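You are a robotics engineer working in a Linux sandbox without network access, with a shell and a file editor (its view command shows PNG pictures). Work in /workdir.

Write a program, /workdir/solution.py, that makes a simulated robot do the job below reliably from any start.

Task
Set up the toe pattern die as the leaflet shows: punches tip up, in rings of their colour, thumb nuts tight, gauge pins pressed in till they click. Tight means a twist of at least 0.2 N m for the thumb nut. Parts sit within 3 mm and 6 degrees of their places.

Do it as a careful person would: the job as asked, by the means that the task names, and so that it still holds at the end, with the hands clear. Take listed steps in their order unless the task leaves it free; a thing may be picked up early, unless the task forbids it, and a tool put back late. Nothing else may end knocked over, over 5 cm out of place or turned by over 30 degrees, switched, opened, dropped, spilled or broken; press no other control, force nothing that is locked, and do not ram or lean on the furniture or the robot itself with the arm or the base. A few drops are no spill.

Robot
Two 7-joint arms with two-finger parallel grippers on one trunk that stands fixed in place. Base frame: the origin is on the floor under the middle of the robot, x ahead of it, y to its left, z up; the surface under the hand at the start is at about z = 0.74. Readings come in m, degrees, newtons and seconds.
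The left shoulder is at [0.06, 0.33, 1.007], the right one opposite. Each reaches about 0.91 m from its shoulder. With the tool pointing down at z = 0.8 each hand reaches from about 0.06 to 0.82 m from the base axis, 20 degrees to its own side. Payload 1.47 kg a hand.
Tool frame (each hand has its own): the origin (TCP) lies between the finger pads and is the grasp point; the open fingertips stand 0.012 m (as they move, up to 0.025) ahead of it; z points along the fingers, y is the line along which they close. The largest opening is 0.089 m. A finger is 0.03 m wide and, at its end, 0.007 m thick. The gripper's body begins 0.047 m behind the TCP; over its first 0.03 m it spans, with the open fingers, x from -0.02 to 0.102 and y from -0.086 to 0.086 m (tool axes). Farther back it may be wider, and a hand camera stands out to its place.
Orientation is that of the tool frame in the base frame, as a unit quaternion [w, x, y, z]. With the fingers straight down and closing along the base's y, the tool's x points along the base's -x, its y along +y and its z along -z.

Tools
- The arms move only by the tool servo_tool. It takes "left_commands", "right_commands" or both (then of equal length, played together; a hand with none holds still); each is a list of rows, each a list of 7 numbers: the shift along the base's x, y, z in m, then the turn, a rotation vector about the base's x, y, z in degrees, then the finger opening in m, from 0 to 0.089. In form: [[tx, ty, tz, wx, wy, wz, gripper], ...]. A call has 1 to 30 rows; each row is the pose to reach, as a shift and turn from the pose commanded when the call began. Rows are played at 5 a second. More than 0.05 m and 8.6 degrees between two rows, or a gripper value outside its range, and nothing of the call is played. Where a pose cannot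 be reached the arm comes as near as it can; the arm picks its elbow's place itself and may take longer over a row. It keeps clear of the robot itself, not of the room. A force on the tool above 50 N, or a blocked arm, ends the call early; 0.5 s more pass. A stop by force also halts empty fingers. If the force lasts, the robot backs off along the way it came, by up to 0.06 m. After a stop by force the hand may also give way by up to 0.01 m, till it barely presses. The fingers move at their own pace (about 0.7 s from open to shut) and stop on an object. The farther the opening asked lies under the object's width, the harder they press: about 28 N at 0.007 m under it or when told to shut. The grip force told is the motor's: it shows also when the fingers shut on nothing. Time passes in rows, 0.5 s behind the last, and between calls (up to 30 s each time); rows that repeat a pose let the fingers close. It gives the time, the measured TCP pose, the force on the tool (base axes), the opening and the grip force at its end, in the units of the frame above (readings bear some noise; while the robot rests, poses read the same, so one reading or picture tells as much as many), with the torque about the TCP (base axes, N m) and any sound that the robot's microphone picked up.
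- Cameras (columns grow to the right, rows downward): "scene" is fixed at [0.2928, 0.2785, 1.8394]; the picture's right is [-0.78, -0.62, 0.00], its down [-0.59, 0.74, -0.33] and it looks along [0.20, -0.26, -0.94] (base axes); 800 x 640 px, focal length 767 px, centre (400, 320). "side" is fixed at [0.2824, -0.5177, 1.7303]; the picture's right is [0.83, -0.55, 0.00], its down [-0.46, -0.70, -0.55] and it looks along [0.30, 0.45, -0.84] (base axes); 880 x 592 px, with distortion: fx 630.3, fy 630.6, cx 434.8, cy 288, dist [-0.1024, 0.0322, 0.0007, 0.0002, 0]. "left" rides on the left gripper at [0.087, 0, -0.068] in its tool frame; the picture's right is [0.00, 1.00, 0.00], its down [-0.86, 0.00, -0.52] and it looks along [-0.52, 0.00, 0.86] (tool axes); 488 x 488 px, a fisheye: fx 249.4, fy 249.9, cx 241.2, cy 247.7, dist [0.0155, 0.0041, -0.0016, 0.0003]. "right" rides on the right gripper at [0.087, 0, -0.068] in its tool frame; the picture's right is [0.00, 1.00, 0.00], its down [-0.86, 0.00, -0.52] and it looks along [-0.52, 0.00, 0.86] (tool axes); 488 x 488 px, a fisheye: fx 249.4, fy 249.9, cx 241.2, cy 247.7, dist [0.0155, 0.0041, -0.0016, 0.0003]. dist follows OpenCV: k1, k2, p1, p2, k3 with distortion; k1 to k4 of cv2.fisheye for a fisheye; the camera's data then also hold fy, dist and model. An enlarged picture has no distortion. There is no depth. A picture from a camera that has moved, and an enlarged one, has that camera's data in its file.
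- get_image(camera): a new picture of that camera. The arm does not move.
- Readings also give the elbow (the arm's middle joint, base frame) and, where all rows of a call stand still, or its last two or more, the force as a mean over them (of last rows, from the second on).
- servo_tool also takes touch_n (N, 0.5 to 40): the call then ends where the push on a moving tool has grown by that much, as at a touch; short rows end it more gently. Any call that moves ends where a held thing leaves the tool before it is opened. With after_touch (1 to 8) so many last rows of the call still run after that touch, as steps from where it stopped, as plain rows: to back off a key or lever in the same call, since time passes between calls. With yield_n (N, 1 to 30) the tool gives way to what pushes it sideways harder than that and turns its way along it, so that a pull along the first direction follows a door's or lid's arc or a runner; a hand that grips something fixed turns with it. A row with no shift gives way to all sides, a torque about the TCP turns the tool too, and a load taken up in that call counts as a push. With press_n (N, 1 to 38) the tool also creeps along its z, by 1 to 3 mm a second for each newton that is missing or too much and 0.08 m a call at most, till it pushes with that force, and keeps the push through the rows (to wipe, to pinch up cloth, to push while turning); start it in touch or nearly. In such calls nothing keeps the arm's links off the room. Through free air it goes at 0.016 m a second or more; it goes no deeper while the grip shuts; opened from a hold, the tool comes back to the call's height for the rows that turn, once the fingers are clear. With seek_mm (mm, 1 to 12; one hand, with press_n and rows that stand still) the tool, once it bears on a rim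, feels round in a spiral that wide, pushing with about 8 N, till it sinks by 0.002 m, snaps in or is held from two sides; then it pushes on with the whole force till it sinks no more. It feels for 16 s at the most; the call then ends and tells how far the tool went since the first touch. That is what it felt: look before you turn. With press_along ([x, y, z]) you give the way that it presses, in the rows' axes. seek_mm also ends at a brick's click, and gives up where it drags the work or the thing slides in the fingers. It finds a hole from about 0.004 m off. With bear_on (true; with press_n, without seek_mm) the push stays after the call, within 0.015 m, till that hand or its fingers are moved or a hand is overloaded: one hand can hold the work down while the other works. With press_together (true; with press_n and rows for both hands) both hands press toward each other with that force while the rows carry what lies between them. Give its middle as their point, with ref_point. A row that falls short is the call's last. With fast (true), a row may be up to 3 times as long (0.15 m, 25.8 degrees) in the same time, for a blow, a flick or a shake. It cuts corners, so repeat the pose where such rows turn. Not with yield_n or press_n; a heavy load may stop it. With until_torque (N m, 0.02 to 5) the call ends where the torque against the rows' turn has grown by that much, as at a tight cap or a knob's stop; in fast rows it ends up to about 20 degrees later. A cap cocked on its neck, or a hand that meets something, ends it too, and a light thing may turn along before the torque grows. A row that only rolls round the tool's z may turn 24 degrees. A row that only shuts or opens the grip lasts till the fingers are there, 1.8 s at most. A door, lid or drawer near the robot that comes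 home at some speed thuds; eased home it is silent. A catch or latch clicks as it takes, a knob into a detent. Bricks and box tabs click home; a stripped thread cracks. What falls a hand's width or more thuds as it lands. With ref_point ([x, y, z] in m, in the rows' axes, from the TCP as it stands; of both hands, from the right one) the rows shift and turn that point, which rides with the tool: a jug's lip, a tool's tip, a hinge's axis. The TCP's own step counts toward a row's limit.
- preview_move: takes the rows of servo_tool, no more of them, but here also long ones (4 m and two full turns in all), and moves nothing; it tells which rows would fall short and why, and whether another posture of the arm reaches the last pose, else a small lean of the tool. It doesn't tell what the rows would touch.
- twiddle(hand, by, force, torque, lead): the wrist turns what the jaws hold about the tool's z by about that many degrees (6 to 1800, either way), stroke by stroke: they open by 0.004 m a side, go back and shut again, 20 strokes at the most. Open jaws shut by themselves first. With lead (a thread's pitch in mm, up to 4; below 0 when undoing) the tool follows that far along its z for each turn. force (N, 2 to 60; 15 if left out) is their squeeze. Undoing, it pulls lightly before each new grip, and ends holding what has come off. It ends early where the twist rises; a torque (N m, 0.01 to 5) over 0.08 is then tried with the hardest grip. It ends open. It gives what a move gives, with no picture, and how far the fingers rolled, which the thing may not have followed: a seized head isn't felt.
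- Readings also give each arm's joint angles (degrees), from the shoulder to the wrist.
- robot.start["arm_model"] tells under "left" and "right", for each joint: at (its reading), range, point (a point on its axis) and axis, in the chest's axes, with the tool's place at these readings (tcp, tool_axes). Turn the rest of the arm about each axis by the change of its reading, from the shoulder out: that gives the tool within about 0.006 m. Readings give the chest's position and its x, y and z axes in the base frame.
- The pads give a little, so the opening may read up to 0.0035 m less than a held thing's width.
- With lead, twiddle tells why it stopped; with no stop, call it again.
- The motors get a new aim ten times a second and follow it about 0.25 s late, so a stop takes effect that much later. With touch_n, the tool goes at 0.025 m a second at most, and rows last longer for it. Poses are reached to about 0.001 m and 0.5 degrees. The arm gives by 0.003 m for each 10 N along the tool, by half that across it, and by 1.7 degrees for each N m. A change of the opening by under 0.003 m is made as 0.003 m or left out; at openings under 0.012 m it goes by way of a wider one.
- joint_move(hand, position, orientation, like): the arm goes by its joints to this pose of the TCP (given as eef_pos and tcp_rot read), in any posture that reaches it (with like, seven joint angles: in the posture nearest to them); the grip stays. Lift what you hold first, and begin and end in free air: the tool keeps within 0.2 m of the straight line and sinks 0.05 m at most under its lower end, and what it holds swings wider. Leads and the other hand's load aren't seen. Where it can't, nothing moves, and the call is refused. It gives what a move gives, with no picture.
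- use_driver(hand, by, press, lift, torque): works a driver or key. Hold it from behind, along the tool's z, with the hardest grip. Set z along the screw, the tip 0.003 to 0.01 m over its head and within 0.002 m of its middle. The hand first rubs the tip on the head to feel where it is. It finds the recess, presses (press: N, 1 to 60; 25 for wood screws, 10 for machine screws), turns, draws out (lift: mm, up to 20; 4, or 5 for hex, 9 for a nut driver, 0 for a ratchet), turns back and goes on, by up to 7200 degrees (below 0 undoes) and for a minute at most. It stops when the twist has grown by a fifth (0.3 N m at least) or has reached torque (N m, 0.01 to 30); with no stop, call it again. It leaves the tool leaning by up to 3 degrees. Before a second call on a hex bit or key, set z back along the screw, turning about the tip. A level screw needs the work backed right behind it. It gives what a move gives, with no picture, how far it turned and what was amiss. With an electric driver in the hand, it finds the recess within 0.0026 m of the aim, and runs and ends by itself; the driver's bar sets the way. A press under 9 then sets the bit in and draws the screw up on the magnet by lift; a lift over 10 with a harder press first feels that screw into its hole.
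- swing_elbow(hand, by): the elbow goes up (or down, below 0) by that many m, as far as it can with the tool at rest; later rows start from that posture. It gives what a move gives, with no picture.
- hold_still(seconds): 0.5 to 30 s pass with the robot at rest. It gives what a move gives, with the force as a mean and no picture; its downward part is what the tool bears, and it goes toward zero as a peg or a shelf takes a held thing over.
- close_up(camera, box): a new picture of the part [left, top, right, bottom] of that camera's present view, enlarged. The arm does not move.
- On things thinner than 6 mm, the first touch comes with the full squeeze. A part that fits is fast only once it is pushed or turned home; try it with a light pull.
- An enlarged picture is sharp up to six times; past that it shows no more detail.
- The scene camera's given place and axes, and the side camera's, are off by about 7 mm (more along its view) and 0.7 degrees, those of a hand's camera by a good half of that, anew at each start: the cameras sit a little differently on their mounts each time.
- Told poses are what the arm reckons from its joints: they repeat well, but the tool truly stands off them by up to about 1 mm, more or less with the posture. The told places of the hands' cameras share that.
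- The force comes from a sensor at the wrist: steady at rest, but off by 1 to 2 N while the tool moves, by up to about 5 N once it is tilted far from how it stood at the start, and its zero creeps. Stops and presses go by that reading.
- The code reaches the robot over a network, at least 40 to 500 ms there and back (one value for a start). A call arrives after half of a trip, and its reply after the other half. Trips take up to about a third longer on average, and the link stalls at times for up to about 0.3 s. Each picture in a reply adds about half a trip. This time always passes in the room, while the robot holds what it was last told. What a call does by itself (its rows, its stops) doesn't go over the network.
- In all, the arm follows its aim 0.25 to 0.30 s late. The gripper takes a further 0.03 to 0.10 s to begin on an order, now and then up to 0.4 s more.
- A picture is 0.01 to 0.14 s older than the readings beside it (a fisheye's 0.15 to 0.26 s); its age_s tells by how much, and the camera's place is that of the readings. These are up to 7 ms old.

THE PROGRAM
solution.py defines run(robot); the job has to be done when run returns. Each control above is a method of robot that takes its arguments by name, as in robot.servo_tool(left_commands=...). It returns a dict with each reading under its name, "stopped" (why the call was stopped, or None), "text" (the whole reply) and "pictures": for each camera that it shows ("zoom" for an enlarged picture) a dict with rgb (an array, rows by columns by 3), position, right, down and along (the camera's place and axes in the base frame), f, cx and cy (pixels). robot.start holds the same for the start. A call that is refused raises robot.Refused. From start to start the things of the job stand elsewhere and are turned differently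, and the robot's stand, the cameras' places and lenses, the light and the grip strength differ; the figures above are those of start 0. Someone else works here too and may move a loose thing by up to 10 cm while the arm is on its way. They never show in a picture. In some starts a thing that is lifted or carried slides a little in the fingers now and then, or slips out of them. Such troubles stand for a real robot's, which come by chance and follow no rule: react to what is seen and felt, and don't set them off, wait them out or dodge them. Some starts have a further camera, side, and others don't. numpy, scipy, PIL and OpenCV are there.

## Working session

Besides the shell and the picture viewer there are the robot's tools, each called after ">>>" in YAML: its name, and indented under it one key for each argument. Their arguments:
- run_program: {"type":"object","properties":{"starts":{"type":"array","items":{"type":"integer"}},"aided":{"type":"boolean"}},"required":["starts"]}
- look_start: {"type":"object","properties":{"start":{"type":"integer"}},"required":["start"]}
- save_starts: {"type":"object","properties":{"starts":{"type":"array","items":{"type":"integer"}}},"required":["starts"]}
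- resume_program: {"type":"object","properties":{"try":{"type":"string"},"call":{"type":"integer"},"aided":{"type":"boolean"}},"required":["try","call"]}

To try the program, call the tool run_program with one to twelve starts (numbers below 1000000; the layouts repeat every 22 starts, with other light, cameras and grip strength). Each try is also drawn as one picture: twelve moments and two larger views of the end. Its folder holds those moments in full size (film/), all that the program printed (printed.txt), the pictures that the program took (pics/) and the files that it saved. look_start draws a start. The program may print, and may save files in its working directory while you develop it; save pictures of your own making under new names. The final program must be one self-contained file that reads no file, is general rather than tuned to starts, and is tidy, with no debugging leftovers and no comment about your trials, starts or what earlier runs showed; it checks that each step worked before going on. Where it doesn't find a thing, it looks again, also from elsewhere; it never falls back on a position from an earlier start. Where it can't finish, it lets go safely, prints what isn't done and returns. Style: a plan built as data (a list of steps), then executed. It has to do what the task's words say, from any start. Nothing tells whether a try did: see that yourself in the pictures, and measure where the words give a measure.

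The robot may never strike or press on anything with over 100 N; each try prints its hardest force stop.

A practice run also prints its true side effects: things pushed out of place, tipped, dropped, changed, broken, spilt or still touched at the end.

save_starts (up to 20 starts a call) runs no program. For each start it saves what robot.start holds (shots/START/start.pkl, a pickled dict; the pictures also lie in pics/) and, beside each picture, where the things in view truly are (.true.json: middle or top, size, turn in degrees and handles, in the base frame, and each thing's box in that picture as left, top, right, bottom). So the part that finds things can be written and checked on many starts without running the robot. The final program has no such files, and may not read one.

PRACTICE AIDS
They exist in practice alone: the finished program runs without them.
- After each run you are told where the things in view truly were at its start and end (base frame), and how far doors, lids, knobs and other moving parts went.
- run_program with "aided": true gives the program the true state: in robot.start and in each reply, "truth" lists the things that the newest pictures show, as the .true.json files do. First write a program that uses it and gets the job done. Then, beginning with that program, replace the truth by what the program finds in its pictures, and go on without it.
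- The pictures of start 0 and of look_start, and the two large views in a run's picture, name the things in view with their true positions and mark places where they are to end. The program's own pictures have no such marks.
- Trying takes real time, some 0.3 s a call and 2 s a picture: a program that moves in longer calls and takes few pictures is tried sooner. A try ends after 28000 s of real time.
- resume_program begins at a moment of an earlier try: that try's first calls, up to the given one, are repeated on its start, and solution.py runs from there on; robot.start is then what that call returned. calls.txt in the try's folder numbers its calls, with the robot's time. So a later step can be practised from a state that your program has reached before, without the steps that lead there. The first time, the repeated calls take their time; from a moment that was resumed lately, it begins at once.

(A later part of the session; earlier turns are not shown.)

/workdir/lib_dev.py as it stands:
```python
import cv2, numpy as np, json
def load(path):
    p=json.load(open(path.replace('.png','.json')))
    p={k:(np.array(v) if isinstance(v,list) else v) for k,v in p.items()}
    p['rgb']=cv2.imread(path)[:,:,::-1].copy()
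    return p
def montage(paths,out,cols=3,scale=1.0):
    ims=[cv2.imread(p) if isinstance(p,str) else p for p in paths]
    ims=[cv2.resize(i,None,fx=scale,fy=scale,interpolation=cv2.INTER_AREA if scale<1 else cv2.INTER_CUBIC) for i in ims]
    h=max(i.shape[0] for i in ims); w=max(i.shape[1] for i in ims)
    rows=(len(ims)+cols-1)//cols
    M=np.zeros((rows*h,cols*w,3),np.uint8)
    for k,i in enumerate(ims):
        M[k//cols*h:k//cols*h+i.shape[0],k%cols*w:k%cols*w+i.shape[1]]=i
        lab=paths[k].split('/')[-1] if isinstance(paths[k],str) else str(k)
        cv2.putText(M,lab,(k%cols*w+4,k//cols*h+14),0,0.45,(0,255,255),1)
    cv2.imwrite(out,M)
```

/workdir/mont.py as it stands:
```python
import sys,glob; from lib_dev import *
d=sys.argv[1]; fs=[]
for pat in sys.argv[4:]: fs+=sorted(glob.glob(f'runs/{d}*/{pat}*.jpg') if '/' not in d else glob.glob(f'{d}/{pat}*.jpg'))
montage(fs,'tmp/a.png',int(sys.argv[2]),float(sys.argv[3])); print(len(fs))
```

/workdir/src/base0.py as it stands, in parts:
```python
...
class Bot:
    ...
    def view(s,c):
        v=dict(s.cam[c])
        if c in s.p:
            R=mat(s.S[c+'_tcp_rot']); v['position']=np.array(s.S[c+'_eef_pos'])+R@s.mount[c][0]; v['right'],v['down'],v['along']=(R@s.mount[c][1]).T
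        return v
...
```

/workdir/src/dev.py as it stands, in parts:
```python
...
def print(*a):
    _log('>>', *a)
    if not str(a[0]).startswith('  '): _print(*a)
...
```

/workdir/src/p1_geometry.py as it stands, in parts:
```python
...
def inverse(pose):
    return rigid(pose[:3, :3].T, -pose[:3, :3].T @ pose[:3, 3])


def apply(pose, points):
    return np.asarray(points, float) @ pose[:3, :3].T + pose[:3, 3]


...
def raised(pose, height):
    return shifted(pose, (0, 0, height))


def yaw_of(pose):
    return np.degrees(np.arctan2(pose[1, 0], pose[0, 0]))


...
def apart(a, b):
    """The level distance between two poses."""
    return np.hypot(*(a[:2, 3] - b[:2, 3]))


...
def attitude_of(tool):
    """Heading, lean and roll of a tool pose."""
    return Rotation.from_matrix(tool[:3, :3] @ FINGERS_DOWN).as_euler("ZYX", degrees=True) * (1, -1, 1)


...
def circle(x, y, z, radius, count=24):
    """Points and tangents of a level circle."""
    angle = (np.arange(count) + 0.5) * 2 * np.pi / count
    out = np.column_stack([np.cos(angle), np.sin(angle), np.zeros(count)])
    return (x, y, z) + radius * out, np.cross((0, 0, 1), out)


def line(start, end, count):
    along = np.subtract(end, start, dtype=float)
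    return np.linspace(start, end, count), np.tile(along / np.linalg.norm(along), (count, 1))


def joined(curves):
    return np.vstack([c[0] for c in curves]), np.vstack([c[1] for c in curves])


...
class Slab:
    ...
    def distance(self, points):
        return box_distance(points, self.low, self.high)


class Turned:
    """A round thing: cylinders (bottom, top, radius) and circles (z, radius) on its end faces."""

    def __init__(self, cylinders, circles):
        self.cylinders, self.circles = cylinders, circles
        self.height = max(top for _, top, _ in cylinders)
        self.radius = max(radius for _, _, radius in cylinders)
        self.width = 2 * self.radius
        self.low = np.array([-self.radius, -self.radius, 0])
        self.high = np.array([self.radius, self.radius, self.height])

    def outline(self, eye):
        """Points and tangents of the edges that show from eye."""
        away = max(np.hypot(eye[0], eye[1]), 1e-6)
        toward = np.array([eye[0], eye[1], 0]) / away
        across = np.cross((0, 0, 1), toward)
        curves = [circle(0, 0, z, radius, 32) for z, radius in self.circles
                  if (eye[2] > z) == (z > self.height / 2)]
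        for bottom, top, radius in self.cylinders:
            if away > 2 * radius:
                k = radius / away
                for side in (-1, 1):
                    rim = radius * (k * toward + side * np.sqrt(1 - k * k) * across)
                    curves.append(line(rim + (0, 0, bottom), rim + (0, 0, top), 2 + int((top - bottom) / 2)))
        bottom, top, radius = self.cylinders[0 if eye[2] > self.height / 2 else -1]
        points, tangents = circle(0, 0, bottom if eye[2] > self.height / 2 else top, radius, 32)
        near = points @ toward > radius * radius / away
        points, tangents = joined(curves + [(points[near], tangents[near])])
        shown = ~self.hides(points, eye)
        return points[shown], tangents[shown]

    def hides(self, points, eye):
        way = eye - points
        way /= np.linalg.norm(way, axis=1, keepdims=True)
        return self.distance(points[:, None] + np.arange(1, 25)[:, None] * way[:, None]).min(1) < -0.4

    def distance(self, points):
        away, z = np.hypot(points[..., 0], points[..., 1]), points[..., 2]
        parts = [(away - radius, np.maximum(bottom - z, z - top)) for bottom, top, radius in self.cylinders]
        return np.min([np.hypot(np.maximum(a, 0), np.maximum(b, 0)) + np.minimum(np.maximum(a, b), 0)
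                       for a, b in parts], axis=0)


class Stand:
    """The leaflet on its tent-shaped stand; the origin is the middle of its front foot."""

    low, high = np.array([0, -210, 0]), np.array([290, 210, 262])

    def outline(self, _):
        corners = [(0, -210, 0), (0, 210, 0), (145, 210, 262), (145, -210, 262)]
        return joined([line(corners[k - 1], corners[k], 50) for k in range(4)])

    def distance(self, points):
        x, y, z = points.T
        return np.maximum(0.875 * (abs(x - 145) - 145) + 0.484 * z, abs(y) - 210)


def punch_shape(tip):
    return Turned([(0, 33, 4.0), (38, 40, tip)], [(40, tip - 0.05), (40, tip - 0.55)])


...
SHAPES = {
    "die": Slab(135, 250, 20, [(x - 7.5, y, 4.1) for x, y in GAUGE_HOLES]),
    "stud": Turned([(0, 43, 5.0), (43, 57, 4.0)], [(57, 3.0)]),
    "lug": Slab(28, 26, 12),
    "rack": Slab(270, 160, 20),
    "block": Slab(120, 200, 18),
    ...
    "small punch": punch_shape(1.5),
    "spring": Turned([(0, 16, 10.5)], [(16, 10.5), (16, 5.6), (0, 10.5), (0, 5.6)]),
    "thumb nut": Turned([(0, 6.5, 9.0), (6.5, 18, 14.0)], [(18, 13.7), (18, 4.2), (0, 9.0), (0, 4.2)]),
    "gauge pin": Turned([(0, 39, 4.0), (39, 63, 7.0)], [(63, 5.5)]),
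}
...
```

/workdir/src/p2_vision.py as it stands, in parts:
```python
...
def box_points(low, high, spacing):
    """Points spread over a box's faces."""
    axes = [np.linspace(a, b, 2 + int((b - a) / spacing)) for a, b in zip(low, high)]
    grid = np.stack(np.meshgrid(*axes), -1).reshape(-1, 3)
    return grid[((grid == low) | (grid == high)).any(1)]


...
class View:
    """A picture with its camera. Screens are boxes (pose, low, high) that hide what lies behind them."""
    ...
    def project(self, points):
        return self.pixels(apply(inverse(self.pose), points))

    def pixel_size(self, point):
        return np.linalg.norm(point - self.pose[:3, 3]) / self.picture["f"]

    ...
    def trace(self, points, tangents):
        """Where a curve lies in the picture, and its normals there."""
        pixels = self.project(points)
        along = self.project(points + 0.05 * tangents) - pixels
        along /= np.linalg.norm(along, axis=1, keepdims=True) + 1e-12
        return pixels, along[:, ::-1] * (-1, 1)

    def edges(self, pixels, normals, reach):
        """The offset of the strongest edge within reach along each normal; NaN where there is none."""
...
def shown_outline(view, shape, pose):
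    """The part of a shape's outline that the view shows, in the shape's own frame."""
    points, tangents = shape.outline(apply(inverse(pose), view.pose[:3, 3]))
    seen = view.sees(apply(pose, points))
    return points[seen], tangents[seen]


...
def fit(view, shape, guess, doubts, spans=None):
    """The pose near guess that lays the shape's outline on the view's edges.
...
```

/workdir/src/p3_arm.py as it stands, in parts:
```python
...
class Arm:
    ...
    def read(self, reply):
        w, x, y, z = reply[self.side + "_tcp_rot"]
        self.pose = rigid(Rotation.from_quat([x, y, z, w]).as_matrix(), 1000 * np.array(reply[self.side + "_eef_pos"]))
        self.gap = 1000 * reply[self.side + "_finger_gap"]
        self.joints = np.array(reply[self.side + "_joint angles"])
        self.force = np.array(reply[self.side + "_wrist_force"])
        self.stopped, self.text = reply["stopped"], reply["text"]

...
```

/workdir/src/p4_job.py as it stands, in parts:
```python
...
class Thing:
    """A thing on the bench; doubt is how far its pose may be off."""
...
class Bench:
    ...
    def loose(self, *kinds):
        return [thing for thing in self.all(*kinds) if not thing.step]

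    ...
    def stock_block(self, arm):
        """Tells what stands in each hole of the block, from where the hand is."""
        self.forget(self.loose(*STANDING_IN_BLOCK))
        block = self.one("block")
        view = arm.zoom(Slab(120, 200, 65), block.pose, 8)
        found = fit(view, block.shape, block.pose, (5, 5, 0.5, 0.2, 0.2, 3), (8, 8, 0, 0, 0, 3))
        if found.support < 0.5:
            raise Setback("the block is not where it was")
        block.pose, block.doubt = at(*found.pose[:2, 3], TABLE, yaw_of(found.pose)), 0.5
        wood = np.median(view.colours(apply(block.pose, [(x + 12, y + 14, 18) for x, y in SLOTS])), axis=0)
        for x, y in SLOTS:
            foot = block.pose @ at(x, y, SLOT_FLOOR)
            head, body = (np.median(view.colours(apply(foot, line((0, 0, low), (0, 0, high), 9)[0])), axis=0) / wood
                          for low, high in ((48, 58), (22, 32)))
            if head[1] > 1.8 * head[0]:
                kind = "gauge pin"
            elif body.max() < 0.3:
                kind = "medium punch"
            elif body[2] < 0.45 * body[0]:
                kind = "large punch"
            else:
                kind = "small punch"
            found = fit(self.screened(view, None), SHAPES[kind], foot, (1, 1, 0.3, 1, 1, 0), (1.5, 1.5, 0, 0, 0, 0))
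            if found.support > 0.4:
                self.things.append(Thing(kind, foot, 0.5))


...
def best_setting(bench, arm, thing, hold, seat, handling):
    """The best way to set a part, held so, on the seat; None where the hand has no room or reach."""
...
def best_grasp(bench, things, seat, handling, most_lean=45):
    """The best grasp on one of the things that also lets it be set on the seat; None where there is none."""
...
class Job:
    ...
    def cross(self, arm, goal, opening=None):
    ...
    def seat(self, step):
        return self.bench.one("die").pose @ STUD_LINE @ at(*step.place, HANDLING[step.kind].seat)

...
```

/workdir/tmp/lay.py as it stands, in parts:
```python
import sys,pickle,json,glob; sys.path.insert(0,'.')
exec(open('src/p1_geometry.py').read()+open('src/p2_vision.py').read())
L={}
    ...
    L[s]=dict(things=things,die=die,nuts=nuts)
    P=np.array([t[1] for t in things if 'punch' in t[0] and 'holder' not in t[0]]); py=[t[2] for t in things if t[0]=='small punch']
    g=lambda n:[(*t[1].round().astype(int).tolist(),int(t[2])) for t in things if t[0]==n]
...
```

```bash
cd /workdir; cat > tmp/plan_all.py <<'EOF'
import sys,pickle,json,glob,time; sys.path.insert(0,'.')
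exec(''.join(open(f).read() for f in sorted(glob.glob('src/p[1-9]*.py'))))
L=pickle.load(open('tmp/layouts.pkl','rb'))
class R: pass
def world(s):
    r=R(); r.start=pickle.load(open(f'shots/{s}/start.pkl','rb')); r.start.setdefault('stopped',None); r.start.setdefault('text','')
    job=Job(r); b=job.bench; l=L[s]
    die=Thing('die',at(*l['die'][:2,3],TABLE)); b.things=[die]
    b.things += [Thing("stud", die.pose @ STUD_LINE @ at(*place)) for place in STUDS]
    b.things += [Thing("lug", die.pose @ at(-7.5, y), 1) for y in (-138, 138)]
    b.things.append(Thing('leaflet',die.pose@at(140),6))
    seen=[]
    for n,p,yaw in l['things']:
        if n not in SHAPES or any(np.hypot(*(p-q))<5 for q in seen): continue
        seen.append(p)
        z=760 if n in PLATES else 740 if n=='spring' else 745
        b.things.append(Thing(n,at(*p,z,yaw+90 if n!='spring' else 0),0.5 if z==745 else 1.5))
    b.things.append(Thing('rack',raised(b.one('backing plate').pose,-20),2))
    P=b.all(*RINGS); yaw=yaw_of(P[0].pose); loc=apply(at(yaw=-yaw),[t.pose[:3,3] for t in P])
    c=(loc.min(0)+loc.max(0))/2; blk=at(yaw=yaw)@at(c[0],c[1],TABLE); b.things.append(Thing('block',blk,0.5))
    free=[blk@at(x,y,5) for x,y in SLOTS if min(apart(blk@at(x,y),t.pose) for t in P)>10]
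    free.sort(key=lambda p:-p[0,3])
    b.things+=[Thing('gauge pin',p,0.5) for p in free[:2]]
    ns=[]
    for n in l['nuts']:
        if all(np.hypot(*(n-q))>45 for q in ns) and b.one('block').shape.distance(apply(inverse(blk),[[*n,745]]))[0]>10: ns.append(n)
    while len(ns)<2: ns.append(np.array([450.,-100-50*len(ns)]))
    b.things+=[Thing('thumb nut',at(*n,TABLE),1.5) for n in ns[:2]]
    return job
if __name__=='__main__':
  for s in map(int,sys.argv[1:]):
    job=world(s); b=job.bench; out=[]; t=time.time()
    for step in PLAN:
        h=HANDLING[step.kind]; seat=job.seat(step)
        g=best_grasp(b,b.loose(step.kind),seat,h)
        if g:
            st=best_setting(b,g.arm,g.thing,inverse(g.tool),seat,h); a=attitude_of(g.thing.pose@g.tool)
            out.append(f"{step.kind[:2]}{g.arm.side[0].upper()}{a[1]:.0f}/{st.drop:.0f}"+(f"({g.cost:.0f})" if g.cost>20 else ''))
            th=g.thing
        else:
            out.append(step.kind[:2]+'--NONE'); th=b.loose(step.kind)[0]
        th.pose,th.step,th.doubt=seat,step,0
    print(s,' '.join(out),f'{time.time()-t:.0f}s',flush=True)
EOF
(python3 tmp/plan_all.py 11 17 1 3 5 7 > tmp/o1.txt 2>&1 &  python3 tmp/plan_all.py 10 18 15 16 21 13 > tmp/o2.txt 2>&1 ; wait) & sleep 560; cat tmp/o1.txt tmp/o2.txt
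```

```text
11 baL11/9 puL11/3 laR15/0 meR19/0 meR11/0 meR19/0 meR11/0 smR23/0(21) smR7/3 smR19/0 smR15/11 smR15/6 smR7/3 spL-0/0 spR7/0 stL11/0 thR43/0(31) th--NONE gaR31/0 gaR23/0 33s
17 baL31/9(27) puL31/3(24) laR11/0 meR15/0 meR4/0 meR15/0 meR7/0 smR19/0 smR4/3 smR15/0 smR11/11 smR11/0 smR4/3 spR23/3(20) sp--NONE stL31/0(22) thL11/0 thR4/0 gaR27/0 gaR19/0 43s
1 baL11/9 pu--NONE laR-0/0 meR-0/0 meR-0/0 meR-0/0 meR-0/0 smR-0/0 smR-0/0 smR-0/3 smR-0/0 smR-0/0 smR-0/3 spL-0/0 spR-0/0 stL11/0 thR4/0 thL19/0 gaR11/0 gaR2/0 96s
3 baL-0/6 pu--NONE laR2/0 meL-0/0 meR-0/0 meR7/0 meR-0/0 smL-0/0 smR-0/0 smR7/3 smL2/3 smR2/0 smR-0/3 spR11/0 spR-0/0 stL-0/0 thR11/0 thR23/0 gaR19/0 gaR7/0 128s
5 baL-0/6 puL-0/0 laR-0/0 meR2/0 meR-0/0 meR2/0 meR-0/0 smR4/0 smR-0/0 smR2/3 smR-0/0 smR-0/0 smR-0/3 spR7/0 sp--NONE stL-0/0 thR7/0 thR23/0 gaR11/0 gaR4/0 89s
7 baR-0/6 puL19/3 laR-0/0 meR-0/0 meR-0/0 meR-0/0 meR-0/0 smR-0/0 smR-0/0 smR-0/3 smR-0/3 smR-0/0 smR-0/3 spR-4/0 spR-4/0 stR-0/0 thR-0/0 thR11/0 gaR2/0 gaR-0/0 109s
10 baL-0/6 puL-0/0 laR4/0 meR7/0 meR-0/0 meR7/0 meR-0/0 smR19/0 smR-0/0 smR11/0 smR7/0 smR4/0 smR-0/3 spL-0/0 spL15/3 stL-0/0 thR15/0 thR15/0 gaR19/0 gaR11/0 66s
18 baL-0/6 puL-0/0 laR4/0 meR7/0 meR-0/0 meR7/0 meR-0/0 smR11/0 smR-0/0 smR11/0 smR7/3 smR4/0 smR-0/3 spL-0/0 spR-0/0 stL-0/0 thR15/0 thR11/0 gaR19/0 gaR11/0 70s
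15 baL-0/6 puL-0/0 laR-0/0 meR2/0 meR-0/0 meR2/0 meR-0/0 smR7/0 smR-0/0 smR4/3 smR-0/0 smR-0/0 smR-0/3 sp--NONE sp--NONE stL-0/0 thR7/0 thR11/0 gaR11/0 gaR4/0 115s
16 baL19/9(20) puL19/3 laR-0/0 meR-0/0 meR-0/0 meR-0/0 meR-0/0 smR-0/0 smR-0/0 smR-0/3 smR-0/3 smR-0/0 smR-0/3 spR4/0 spR15/3 stR11/0 thR-0/0 th--NONE gaR4/0 gaR-0/0 106s
21 baL-0/6 pu--NONE laR-0/0 meR-0/0 meR-0/0 meR-0/0 meR-0/0 smR-0/0 smR-0/0 smR-0/3 smR-0/0 smR-0/0 smR-0/3 spR-0/0 spR31/3(24) stL-0/0 thR-0/0 thR-0/0 gaR4/0 gaR-0/0 102s
```

```bash
cd /workdir; cat tmp/o2.txt | tail -1; sed -n '/state 16/,/state 18/p' runs/012_start0/log.txt | grep -v "aim err" | cut -c1-520
```

```text
13 baL-0/6 puL15/3(22) laR-0/0 meL-0/0 meR-0/0 meL-0/0 meR-0/0 smL-0/0 smR-0/0 smL-0/0 smL-0/3 smL-0/3 smR-0/3 spL-0/0 spR-0/0 stL-0/0 thR15/0 thL-4/0 gaL-0/0 gaL-0/0 133s
==== state 16 at call 282, real 728 s, cpu 102 s
>> thumb nut (0, 82) right 2.2 [30. -0.  0.]
  #283 t629 servo l 1  p[618.4, -9.6, 868.9] g63.6 F[-0.4, 0.2, 0.0] j[12, 45, 28, 71, -20, 68, -48] ey0.25 
  #284 t634 servo l 20  p[489.8, 249.8, 1039.5] g88.4 F[-0.4, 0.1, -0.1] j[-18, -32, 28, 142, 15, 37, 0] ey0.27 
  #285 t638 servo r 12  p[413.3, -169.3, 818.0] g44.3 F[-0.2, -0.4, -0.5] j[-23, 0, 47, 145, 1, 34, -6] ey-0.31 
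  #286 close_up {'camera': 'right', 'box': [167, 174, 318, 326]}
    f0286_053_thumb_nut sup 0.79/78 at [412.66, -169.43, 740.43] yaw -0.00 d [-0.39, 0.25, 0.43, -0.02, 0.06, -0.0]
  #287 t640 servo r 1  p[412.8, -169.0, 795.4] g44.3 F[-0.3, -0.2, -0.7] j[-22, 4, 46, 145, -6, 30, -1] ey-0.32 
  #288 t641 servo r 2 {'touch_n': 5} p[412.4, -169.8, 772.8] g44.3 F[-0.3, -0.1, -0.4] j[-23, 10, 46, 146, -16, 27, 5] ey-0.33 
  #289 t643 servo r 3  p[412.4, -169.9, 772.8] g27.3 F[-0.5, 0.0, -0.5] j[-23, 10, 46, 146, -15, 27, 5] ey-0.33 
  #290 t644 servo r 3  p[411.9, -168.6, 795.7] g27.3 F[-0.4, -0.2, -1.2] j[-26, 5, 49, 146, -6, 30, 0] ey-0.32 
>>   setting [0.1 0.  0. ]
  #291 t649 servo r 17  p[618.0, 71.6, 874.5] g27.3 F[-0.1, 0.0, -1.1] j[17, 55, 36, 55, -30, 75, 18] ey-0.22 
  #292 close_up {'camera': 'right', 'box': [180, 238, 296, 352]}
    f0292_054_thumb_nut sup 0.91/66 at [618.33, 72.0, 841.72] yaw 29.91 d [-0.01, -0.11, -0.42, 0.17, -0.1, 0.0]
  #293 close_up {'camera': 'right', 'box': [152, 93, 447, 344]}
    f0293_055_die sup 0.99/148 at [625.03, -10.31, 739.97] yaw -0.18 d [-0.41, 0.12, -0.03, -0.02, -0.13, 0.01]
  #294 t651 servo r 4  p[617.4, 71.3, 853.2] g27.3 F[-0.4, 0.0, -1.6] j[17, 56, 36, 58, -30, 73, 18] ey-0.22 
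>>   miss [ 0.08 -0.04 -0.51]
  #295 t652 servo r 2 {'touch_n': 3} p[617.7, 71.6, 844.7] g27.3 F[1.6, -0.1, -1.4] j[16, 57, 35, 58, -30, 72, 18] ey-0.22 
>>   touch at 7.9872462368006225
  #296 t715 twidd r 0 {'hand': 'right', 'by': 1800, 'torque': 0.3, 'lead': 1.25} p[617.2, 71.5, 842.6] g41.2 F[-0.3, -0.2, -1.0] j[43, 52, -13, 61, 10, 67, 151] ey-0.16 ['fingers rolled: 1050.0', 'strokes: 7']
>>   nut at 5.886635295039667
  #297 t775 twidd r 0 {'hand': 'right', 'by': 1800, 'torque': 0.3, 'lead': 1.25} p[617.1, 71.6, 841.4] g41.2 F[-0.4, -0.2, -0.8] j[46, 53, -18, 59, 15, 68, 160] ey-0.15 ['fingers rolled: 910.0', 'strokes: 6']
>>   nut at 4.690361512189739
  #298 t848 twidd r 0 {'hand': 'right', 'by': 1800, 'torque': 0.3, 'lead': 1.25} p[616.7, 71.2, 841.5] g41.2 F[-0.3, 0.0, -0.9] j[32, 52, 7, 59, -6, 68, 13] ey-0.18 ['fingers rolled: 346.0', 'strokes: 9', 'stopped: the twist at the wrist rose to the torque asked for']
>>   nut at 4.790710211378176
  #299 t849 servo r 4  p[616.3, 71.0, 886.7] g41.2 F[-0.2, 0.0, -0.8] j[32, 50, 7, 55, -6, 74, 13] ey-0.19 
  #300 close_up {'camera': 'right', 'box': [196, 198, 281, 288]}
    f0300_056_thumb_nut sup 0.85/78 at [618.12, 72.14, 803.69] yaw -0.18 d [0.47, 0.41, -0.23, -0.2, 0.51, -0.0]
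>>   seated 0.85 [ 0.5  0.4 -0.2]
==== state 17 at call 300, real 980 s, cpu 102 s
>> thumb nut (0, -82) right 3.4 [-15.  -0.   0.]
  #301 t854 servo r 17  p[669.4, -458.1, 818.0] g44.3 F[-0.6, -0.3, -0.9] j[-6, 39, -6, 86, 5, 54, 0] ey-0.36 
  #302 close_up {'camera': 'right', 'box': [164, 178, 301, 320]}
    f0302_057_thumb_nut sup 0.82/78 at [670.83, -459.24, 740.09] yaw -0.00 d [1.27, -1.03, 0.09, 0.01, -0.03, -0.0]
  #303 t855 servo r 1  p[671.5, -459.4, 796.0] g44.3 F[0.2, -0.1, -0.4] j[-6, 41, -6, 87, 5, 51, 0] ey-0.36 
  #304 t857 servo r 2 {'touch_n': 5} p[670.6, -459.4, 773.0] g44.3 F[-0.4, -0.2, -0.7] j[-7, 43, -6, 87, 5, 49, 0] ey-0.37 
  #305 t859 servo r 3  p[670.5, -459.5, 773.2] g26.9 F[-0.5, -0.3, -0.5] j[-7, 43, -6, 87, 5, 49, 0] ey-0.37 
  #306 t860 servo r 3  p[671.0, -459.4, 794.6] g26.9 F[-0.7, -0.1, -1.5] j[-6, 41, -6, 87, 5, 51, 0] ey-0.36 
>>   setting [ 0.2 45.   0. ]
  #307 t865 servo r 19  p[617.5, -92.6, 874.8] g26.9 F[-0.5, -0.3, -1.4] j[16, 31, 8, 89, -5, 59, -4] ey-0.27 
  #308 close_up {'camera': 'right', 'box': [181, 237, 296, 351]}
    f0308_058_thumb_nut sup 0.86/64 at [618.05, -91.91, 842.34] yaw 30.16 d [0.62, 0.44, 0.65, 0.21, -0.15, 0.0]
  #309 close_up {'camera': 'right', 'box': [30, 30, 351, 302]}
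    f0309_059_die sup 0.97/155 at [625.71, -10.52, 740.24] yaw -0.18 d [0.28, -0.08, 0.24, -0.05, -0.28, 0.01]
  #310 t867 servo r 4  p[617.0, -93.1, 853.8] g26.9 F[-0.4, 0.0, -1.5] j[17, 32, 7, 91, -5, 56, -3] ey-0.26 
>>   miss [ 0.11 -0.19  0.07]
  #311 t869 servo r 2 {'touch_n': 3} p[617.5, -92.3, 844.7] g26.9 F[-0.4, 0.1, -0.5] j[17, 33, 7, 91, -5, 55, -3] ey-0.26 ["stopped in row 2 (right hand): the force on the tool changed by as much as was asked; the commanded pose now lies on the row's line, as far along as the tool got"]
>>   touch at 7.969861424022092
  #312 t931 twidd r 0 {'hand': 'right', 'by': 1800, 'torque': 0.3, 'lead': 1.25} p[617.5, -92.8, 842.9] g41.2 F[-0.5, 0.4, -1.0] j[43, 35, -25, 91, 17, 55, 172] ey-0.20 ['fingers rolled: 1090.0', 'strokes: 7']
>>   nut at 6.168079838070078
  #313 t992 twidd r 0 {'hand': 'right', 'by': 1800, 'torque': 0.3, 'lead': 1.25} p[616.7, -92.7, 841.7] g40.7 F[-0.6, 0.1, -1.1] j[43, 35, -25, 92, 17, 55, 173] ey-0.20 ['fingers rolled: 900.0', 'strokes: 6']
>>   nut at 4.975915397436587
  #314 t1025 twidd r 0 {'hand': 'right', 'by': 1800, 'torque': 0.3, 'lead': 1.25} p[617.0, -92.9, 842.1] g40.3 F[-0.5, -0.1, -1.1] j[20, 32, 3, 93, -2, 52, 29] ey-0.26 ['fingers rolled: 182.0', 'strokes: 4', 'stopped: the twist at the wrist rose to the torque asked for']
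>>   nut at 5.393944146791043
  #315 t1026 servo r 4  p[616.8, -92.7, 886.7] g40.3 F[-0.3, 0.1, -1.0] j[20, 29, 3, 90, -2, 58, 28] ey-0.26 
  #316 close_up {'camera': 'right', 'box': [193, 199, 283, 293]}
    f0316_060_thumb_nut sup 0.82/78 at [618.46, -92.09, 804.47] yaw 44.82 d [0.82, -0.34, 0.2, 0.34, 0.63, -0.0]
>>   seated 0.82 [ 0.8 -0.3  0.2]
==== state 18 at call 316, real 1150 s, cpu 103 s
```

```bash
cd /workdir; grep -h "punch sup" runs/011_start0/log.txt runs/012_start0/log.txt | awk '{print}' | cut -c1-170 | awk 'NR%1==0' | grep -v " 74[45]\.[0-9]*\] yaw" | head -30; python3 mont.py 012 6 0.55 f0094 f0110 f0126 f014[0-3]*punch f015[5-9]*punch f017*small f018*small f019*small f020*small f021*small f022*small
```

```text
    f0079_049_large_punch sup 0.88/90 at [618.26, -10.68, 807.08] yaw 29.54 d [-0.84, -0.09, 0.13, -0.83, 1.0, 0.0]
    f0086_051_large_punch sup 0.97/86 at [618.65, -10.13, 763.13] yaw 29.64 d [0.09, -0.34, -1.2, -0.04, -0.05, -0.0]
    f0094_002_medium_punch sup 0.88/98 at [636.05, -11.04, 805.98] yaw 29.90 d [-1.28, -0.07, -0.69, -0.43, 0.67, 0.0]
    f0102_004_medium_punch sup 0.34/88 at [637.79, -10.0, 765.13] yaw 14.70 d [0.02, -0.22, 0.74, 0.05, -0.14, 0.0]
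    f0110_006_medium_punch sup 0.58/99 at [598.29, -10.47, 807.22] yaw 14.70 d [-0.4, 0.01, 0.46, -0.41, 0.53, 0.0]
    f0118_008_medium_punch sup 0.85/86 at [599.17, -11.07, 763.61] yaw 14.50 d [0.0, -0.21, -0.81, 0.02, -0.15, 0.0]
    f0126_010_medium_punch sup 0.86/97 at [616.65, 26.48, 807.12] yaw 30.13 d [-1.58, 0.17, 0.1, -0.16, 0.88, 0.0]
    f0134_012_medium_punch sup 0.18/82 at [617.87, 27.16, 758.78] yaw 30.14 d [0.11, 0.01, -6.01, 0.24, 0.35, -0.0]
    f0142_014_medium_punch sup 0.60/96 at [617.45, -48.45, 807.52] yaw 29.65 d [-0.22, 0.09, 0.61, -0.21, 1.32, 0.0]
    f0148_016_medium_punch sup 0.95/86 at [617.91, -47.46, 763.24] yaw 30.16 d [0.11, 0.08, -0.92, -0.01, -0.01, -0.0]
    f0156_018_small_punch sup 0.48/98 at [619.05, 48.27, 808.1] yaw -90.32 d [-2.44, 0.54, 1.11, 0.43, 5.13, -0.0]
    f0162_020_small_punch sup 0.95/88 at [617.81, 47.31, 764.57] yaw -89.80 d [0.16, 0.29, 0.13, 0.1, 0.31, -0.0]
    f0170_022_small_punch sup 0.94/100 at [618.78, -68.28, 807.3] yaw 89.83 d [-0.78, -0.68, 0.21, -0.55, 1.47, 0.0]
    f0176_024_small_punch sup 0.97/88 at [617.77, -66.47, 764.04] yaw 90.14 d [0.22, 0.01, -0.3, -0.12, 0.39, -0.0]
    f0184_026_small_punch sup 0.48/95 at [631.33, 9.02, 806.92] yaw 29.91 d [-0.55, 0.35, -0.38, 0.17, 1.79, -0.0]
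    f0190_028_small_punch sup 0.93/88 at [631.79, 10.71, 763.99] yaw 15.10 d [-0.03, 0.07, -0.67, -0.09, -0.12, 0.0]
    f0198_030_small_punch sup 0.98/98 at [632.71, -31.36, 807.52] yaw 74.72 d [-0.71, -0.46, 0.29, -0.48, 1.43, 0.0]
    f0204_032_small_punch sup 0.87/86 at [631.53, -29.34, 763.5] yaw 59.98 d [0.13, 0.08, -0.73, -0.11, 0.46, 0.0]
    f0212_034_small_punch sup 0.81/108 at [605.21, 10.97, 807.91] yaw 75.05 d [1.42, -0.74, 0.71, -0.44, -1.36, -0.0]
    f0220_036_small_punch sup 0.47/88 at [603.55, 10.39, 764.89] yaw 75.21 d [0.05, 0.35, 1.11, 0.12, 0.12, -0.0]
    f0228_038_small_punch sup 0.51/101 at [603.77, -30.33, 807.7] yaw 29.80 d [-0.65, 0.17, 0.45, 0.02, 4.83, -0.0]
    f0236_040_small_punch sup 0.93/88 at [603.4, -29.43, 763.9] yaw 29.82 d [0.05, -0.01, -0.5, -0.12, 0.05, -0.0]
20
```

View /workdir/tmp/a.png

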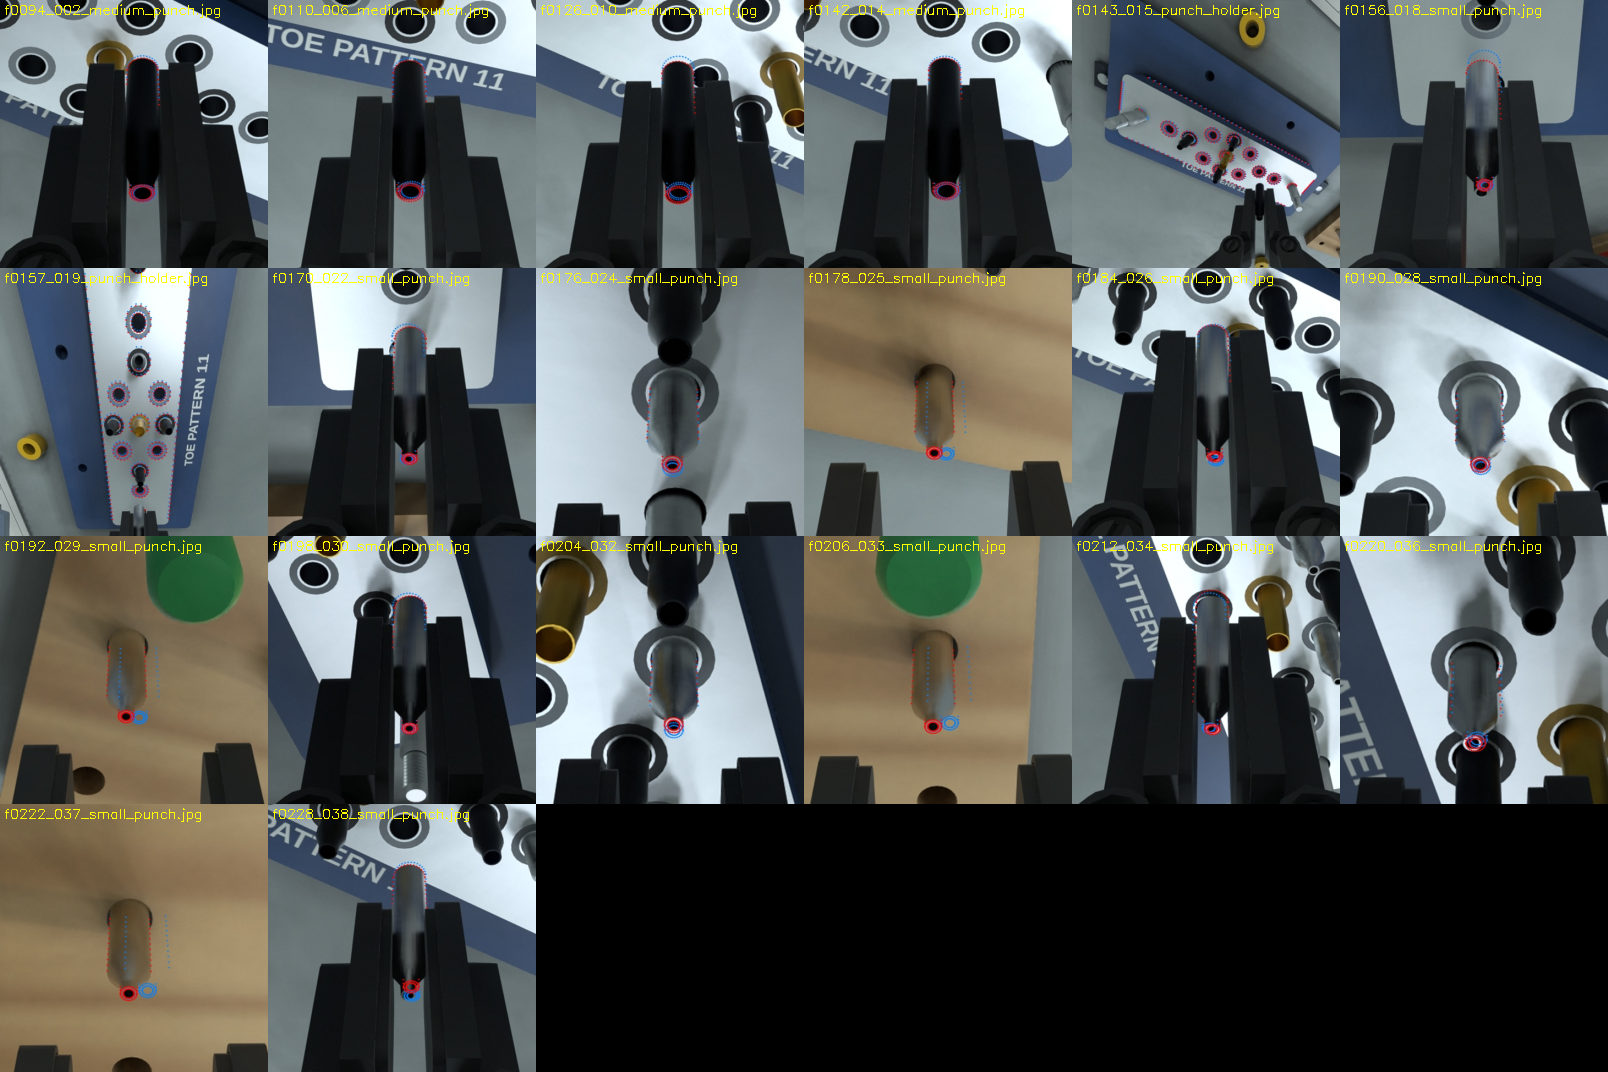

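```bash
cd /workdir; cp -r src src_v1; python3 - <<'EOF'
import re
s=open('src/p1_geometry.py').read()
a=s.index('class Turned:'); b=s.index('class Stand:')
s=s[:a]+'''class Turned:
    """A round thing with a profile of corners (z, radius) from its foot up, and circles (z, radius) on its ends."""

    def __init__(self, profile, circles):
        self.height, self.radius = np.max(profile, axis=0)
        self.corners, self.circles = np.array([(0, 0), *profile, (self.height, 0)], float), circles
        self.sides = np.diff(self.corners, axis=0)
        self.width = 2 * self.radius
        self.low = np.array([-self.radius, -self.radius, 0])
        self.high = np.array([self.radius, self.radius, self.height])

    def outline(self, eye):
        """Points and tangents of the edges that show from eye."""
        away = max(np.hypot(eye[0], eye[1]), 1e-6)
        toward = np.array([eye[0], eye[1], 0]) / away
        across = np.cross((0, 0, 1), toward)
        curves = [circle(0, 0, z, radius, 32) for z, radius in self.circles
                  if (eye[2] > self.height if z else eye[2] < 0)]
        for (z, radius), below, above in zip(self.corners[1:], self.sides, self.sides[1:]):
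            points, tangents = circle(0, 0, z, radius, 32)
            out = away * (points @ toward) / radius - radius
            facing = [rise * out > flare * (eye[2] - z) for rise, flare in (below, above)]
            curves.append((points[facing[0] != facing[1]], tangents[facing[0] != facing[1]]))
            rise, flare = above
            k = (radius + (eye[2] - z) * flare / rise) / away if rise > 1.5 else 1
            for side in (-1, 1) if abs(k) < 1 else ():
                out = k * toward + side * np.sqrt(1 - k * k) * across
                curves.append(line(radius * out + (0, 0, z), (radius + flare) * out + (0, 0, z + rise), 3 + int(rise / 2)))
        points, tangents = joined(curves)
        way = eye - points
        way /= np.linalg.norm(way, axis=1, keepdims=True)
        shown = self.distance(points[:, None] + np.arange(1, 25)[:, None] * way[:, None]).min(1) > -0.4
        return points[shown], tangents[shown]

    def distance(self, points):
        away, z = np.hypot(points[..., 0], points[..., 1]), points[..., 2]
        offsets = np.stack([z, away], -1)[..., None, :] - self.corners[:-1]
        along = np.clip((offsets * self.sides).sum(-1) / (self.sides ** 2).sum(-1), 0, 1)
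        distance = np.linalg.norm(offsets - along[..., None] * self.sides, axis=-1).min(-1)
        return np.where(away < np.interp(z, *self.corners.T), -distance, distance)


'''+s[b:]
s=s.replace('''Turned([(0, 33, 4.0), (38, 40, tip)], [(40, tip - 0.05), (40, tip - 0.55)])''','''Turned([(0, 3.2), (1, 4), (33, 4), (38, tip), (40, tip)], [(40, tip), (40, tip - 0.5)])''')
s=s.replace('Turned([(0, 43, 5.0), (43, 57, 4.0)], [(57, 3.0)])','Turned([(0, 5), (43, 5), (43, 4), (56, 4), (57, 3)], [(57, 3)])')
s=s.replace('Turned([(0, 16, 10.5)],','Turned([(0, 10.5), (16, 10.5)],')
s=s.replace('Turned([(0, 6.5, 9.0), (6.5, 18, 14.0)], [(18, 13.7), (18, 4.2), (0, 9.0), (0, 4.2)])','Turned([(0, 9), (6.5, 9), (6.5, 14), (18, 14)], [(18, 13.7), (18, 4.2), (0, 9), (0, 4.2)])')
s=s.replace('Turned([(0, 39, 4.0), (39, 63, 7.0)], [(63, 5.5)])','Turned([(0, 3.2), (1, 4), (39, 4), (39, 7), (61.5, 7), (63, 5.5)], [(63, 5.5)])')
open('src/p1_geometry.py','w').write(s)
EOF
cat > tmp/refit.py <<'EOF'
import sys,pickle,glob; sys.path.insert(0,'.')
from lib_dev import *
exec(open('src/p1_geometry.py').read()+open('src/p2_vision.py').read())
def loadfit(f):
    d=pickle.load(open(f,'rb')); p=dict(d['pic']); p['rgb']=cv2.imdecode(p['rgb'],1)
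    d['view']=View(p,d['corr'],d['screens']); return d
def p6(M): return np.round(np.r_[M[:3, 3], Rotation.from_matrix(M[:3, :3]).as_rotvec(degrees=True)], 2)
def overlay(view,shape,poses,k=3,crop=True,gain=1.0):
    im=np.clip(cv2.resize(view.picture['rgb'][...,::-1],None,fx=k,fy=k,interpolation=cv2.INTER_CUBIC)*gain,0,255).astype(np.uint8)
    for P,c in zip(poses,((0,0,255),(255,128,0),(0,255,0))):
        pts,_=shown_outline(view,shape,P)
        for u in (view.project(apply(P,pts))+0.5)*k-0.5: cv2.circle(im,(int(u[0]*16),int(u[1]*16)),14,c,-1,cv2.LINE_AA,4)
    if crop:
        u=view.project(apply(poses[0],box_points(shape.low,shape.high,50)))*k
        lo=np.maximum(u.min(0)-15,0).astype(int); hi=(u.max(0)+15).astype(int); im=im[lo[1]:hi[1],lo[0]:hi[0]].copy()
    return im
EOF
cat > tmp/r1.py <<'EOF'
exec(open('tmp/refit.py').read())
ims=[]
for n in ('011_start0/f0079','011_start0/f0086','012_start0/f0094','012_start0/f0118','012_start0/f0170','012_start0/f0176','012_start0/f0178','013_start0/f0065','013_start0/f0071'):
    d=loadfit(glob.glob(f'runs/{n}*.pkl')[0]); sh=SHAPES[d['kind']]
    o=fit(d['view'],sh,d['guess'],d['doubts'],d['spans']); print(n,round(o.support,2),p6(inverse(d['guess'])@o.pose))
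    im=overlay(d['view'],sh,[o.pose],3,gain=1.4); ims.append(cv2.resize(im,None,fx=800/im.shape[0],fy=800/im.shape[0]) if im.shape[0]>800 else im)
H=max(i.shape[0] for i in ims); cv2.imwrite('tmp/a.png',np.hstack([np.pad(i,((0,H-i.shape[0]),(0,4),(0,0))) for i in ims]))
EOF
python3 tmp/r1.py
```

```text
011_start0/f0079 0.66 [-0.66 -0.12 -0.72 -0.87 -0.52 -0.  ]
011_start0/f0086 0.86 [ 0.03 -0.3  -1.43  0.01 -0.1  -0.  ]
012_start0/f0094 0.9 [-0.72 -0.08 -1.04 -0.46 -0.71 -0.  ]
012_start0/f0118 0.87 [-0.04 -0.2  -1.23  0.02 -0.43  0.  ]
012_start0/f0170 0.91 [-0.72 -0.68 -0.81 -0.54 -0.25 -0.  ]
012_start0/f0176 0.94 [ 0.12  0.06 -0.76  0.01  0.1  -0.  ]
012_start0/f0178 0.95 [-0.27  2.33 -0.02 -0.03 -0.19 -0.  ]
013_start0/f0065 0.81 [ 0.15  0.17 -0.23  0.08  0.06 -0.  ]
013_start0/f0071 0.8 [-0.54 -0.38  7.98  0.18  2.19 -0.  ]
```

View /workdir/tmp/a.png

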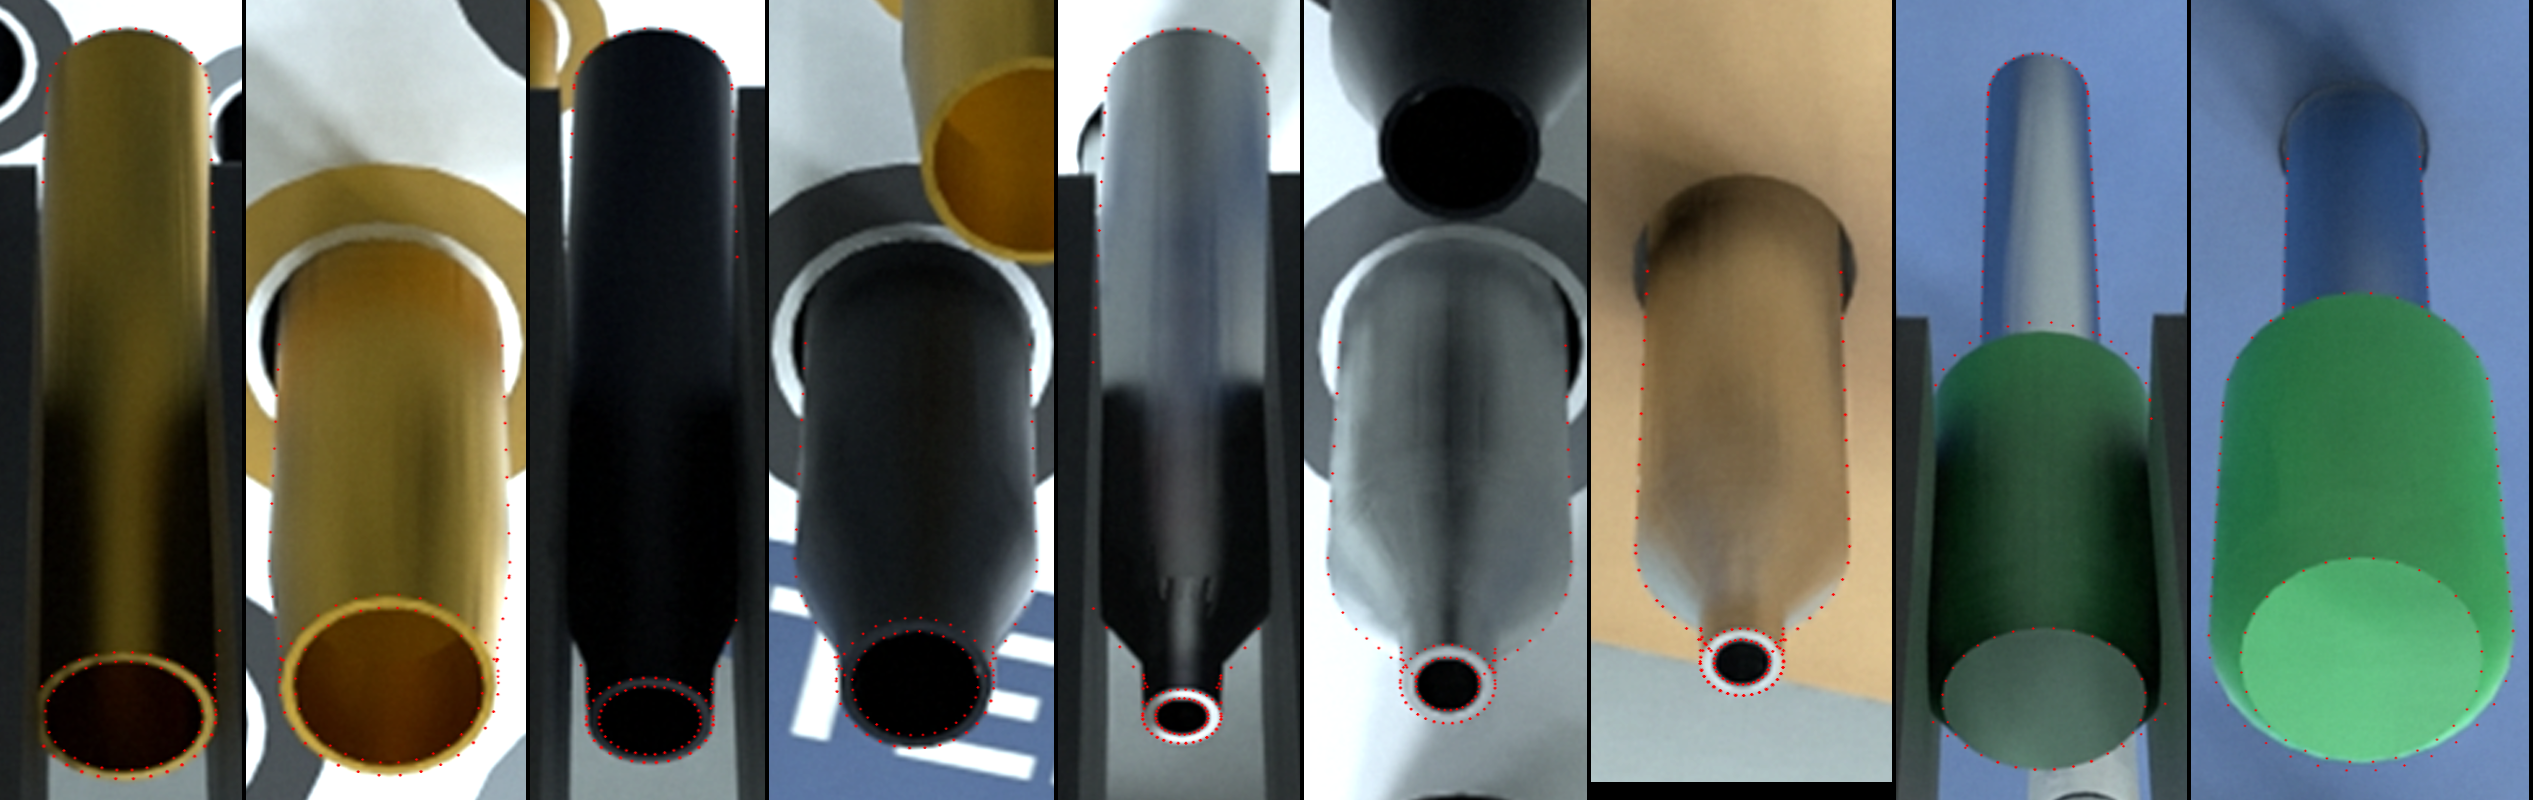

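```bash
cd /workdir; cat > tmp/r2.py <<'EOF'
exec(open('tmp/refit.py').read())
def residuals(data,make,x0,names):
    # joint shape + pose refinement with sub-pixel edges, by coordinate search on a robust score
    def score(x,verbose=False):
        sh=make(*x); tot=0; ds=[]
        for d in data:
            g=d['pose']
            o=fit(d['view'],sh,g,(.3,.3,.3,.5,.5,0))
            pts,tan=shown_outline(d['view'],sh,o.pose); v=d['view']
            px,n=v.trace(apply(o.pose,pts),tan@o.pose[:3,:3].T); m=np.nan_to_num(v.edges(px,n,2.5),nan=3)
            dd=p6(inverse(g)@o.pose)
            tot+=np.mean(m**2/(m**2+0.5))+0.02*(dd[:3]**2).sum()
        return tot/len(data)
    x=np.array(x0,float); best=score(x)
    for st in (1,0.5,0.25):
        for it in range(2):
            for i,(nm,h) in enumerate(names):
                for sg in (1,-1):
                    while True:
                        y=x.copy(); y[i]+=sg*h*st; s=score(y)
                        if s<best-1e-4: best,x=s,y
                        else: break
    print(dict(zip([n for n,_ in names],x.round(2).tolist())),round(best,3),flush=True)
def data(kind):
    out=[]
    for f in sorted(glob.glob(f'runs/01[123]_start0/f*{kind.replace(" ","_")}.pkl')):
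        d=loadfit(f)
        if d['view'].pixel_size(d['guess'][:3,3])>0.2: continue
        o=fit(d['view'],SHAPES[kind],d['guess'],(1,1,.3,.5,.5,0) if kind!='gauge pin' else (1,1,2,1,1,0),(3,3,0,0,0,0) if d['spans'][1] else (1.5,1.5,0,0,0,0) if kind!='gauge pin' else (1,1,10,0,0,0))
        if o.support>0.6: d['pose']=o.pose; out.append(d)
    print(kind,len(out)); return out[:10]
kind=sys.argv[1]
if 'punch' in kind:
    tip={'large punch':3.5,'medium punch':2.5,'small punch':1.5}[kind]
    residuals(data(kind),lambda r,c,a,b,t,w:Turned([(0,r-c),(c*1.2,r),(a,r),(b,t),(40,t)],[(40,t),(40,t-w)]),(4,.8,33,38,tip,.5),[('r',.06),('c',.3),('a',.6),('b',.6),('t',.06),('w',.06)])
else:
    residuals(data(kind),lambda r,c,a,R,b,t:Turned([(0,r-c),(c*1.2,r),(a,r),(a,R),(b,R),(63,t)],[(63,t)]),(4,.8,39,7,61.5,5.5),[('r',.06),('c',.3),('a',.6),('R',.1),('b',.6),('t',.1)])
EOF
export OMP_NUM_THREADS=1; (python3 tmp/r2.py "small punch"; python3 tmp/r2.py "large punch") & (python3 tmp/r2.py "medium punch"; python3 tmp/r2.py "gauge pin"); wait
```

```text
medium punch 12
{'r': 4.0, 'c': 0.8, 'a': 33.0, 'b': 37.85, 't': 2.44, 'w': 0.46} 0.313
small punch 17
{'r': 4.01, 'c': 0.73, 'a': 33.0, 'b': 38.0, 't': 1.5, 'w': 0.48} 0.374
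large punch 3
{'r': 4.0, 'c': 0.5, 'a': 32.4, 'b': 38.9, 't': 3.41, 'w': 0.38} 0.299
gauge pin 7
{'r': 4.03, 'c': 0.05, 'a': 39.6, 'R': 7.02, 'b': 60.9, 't': 5.5} 0.224
```

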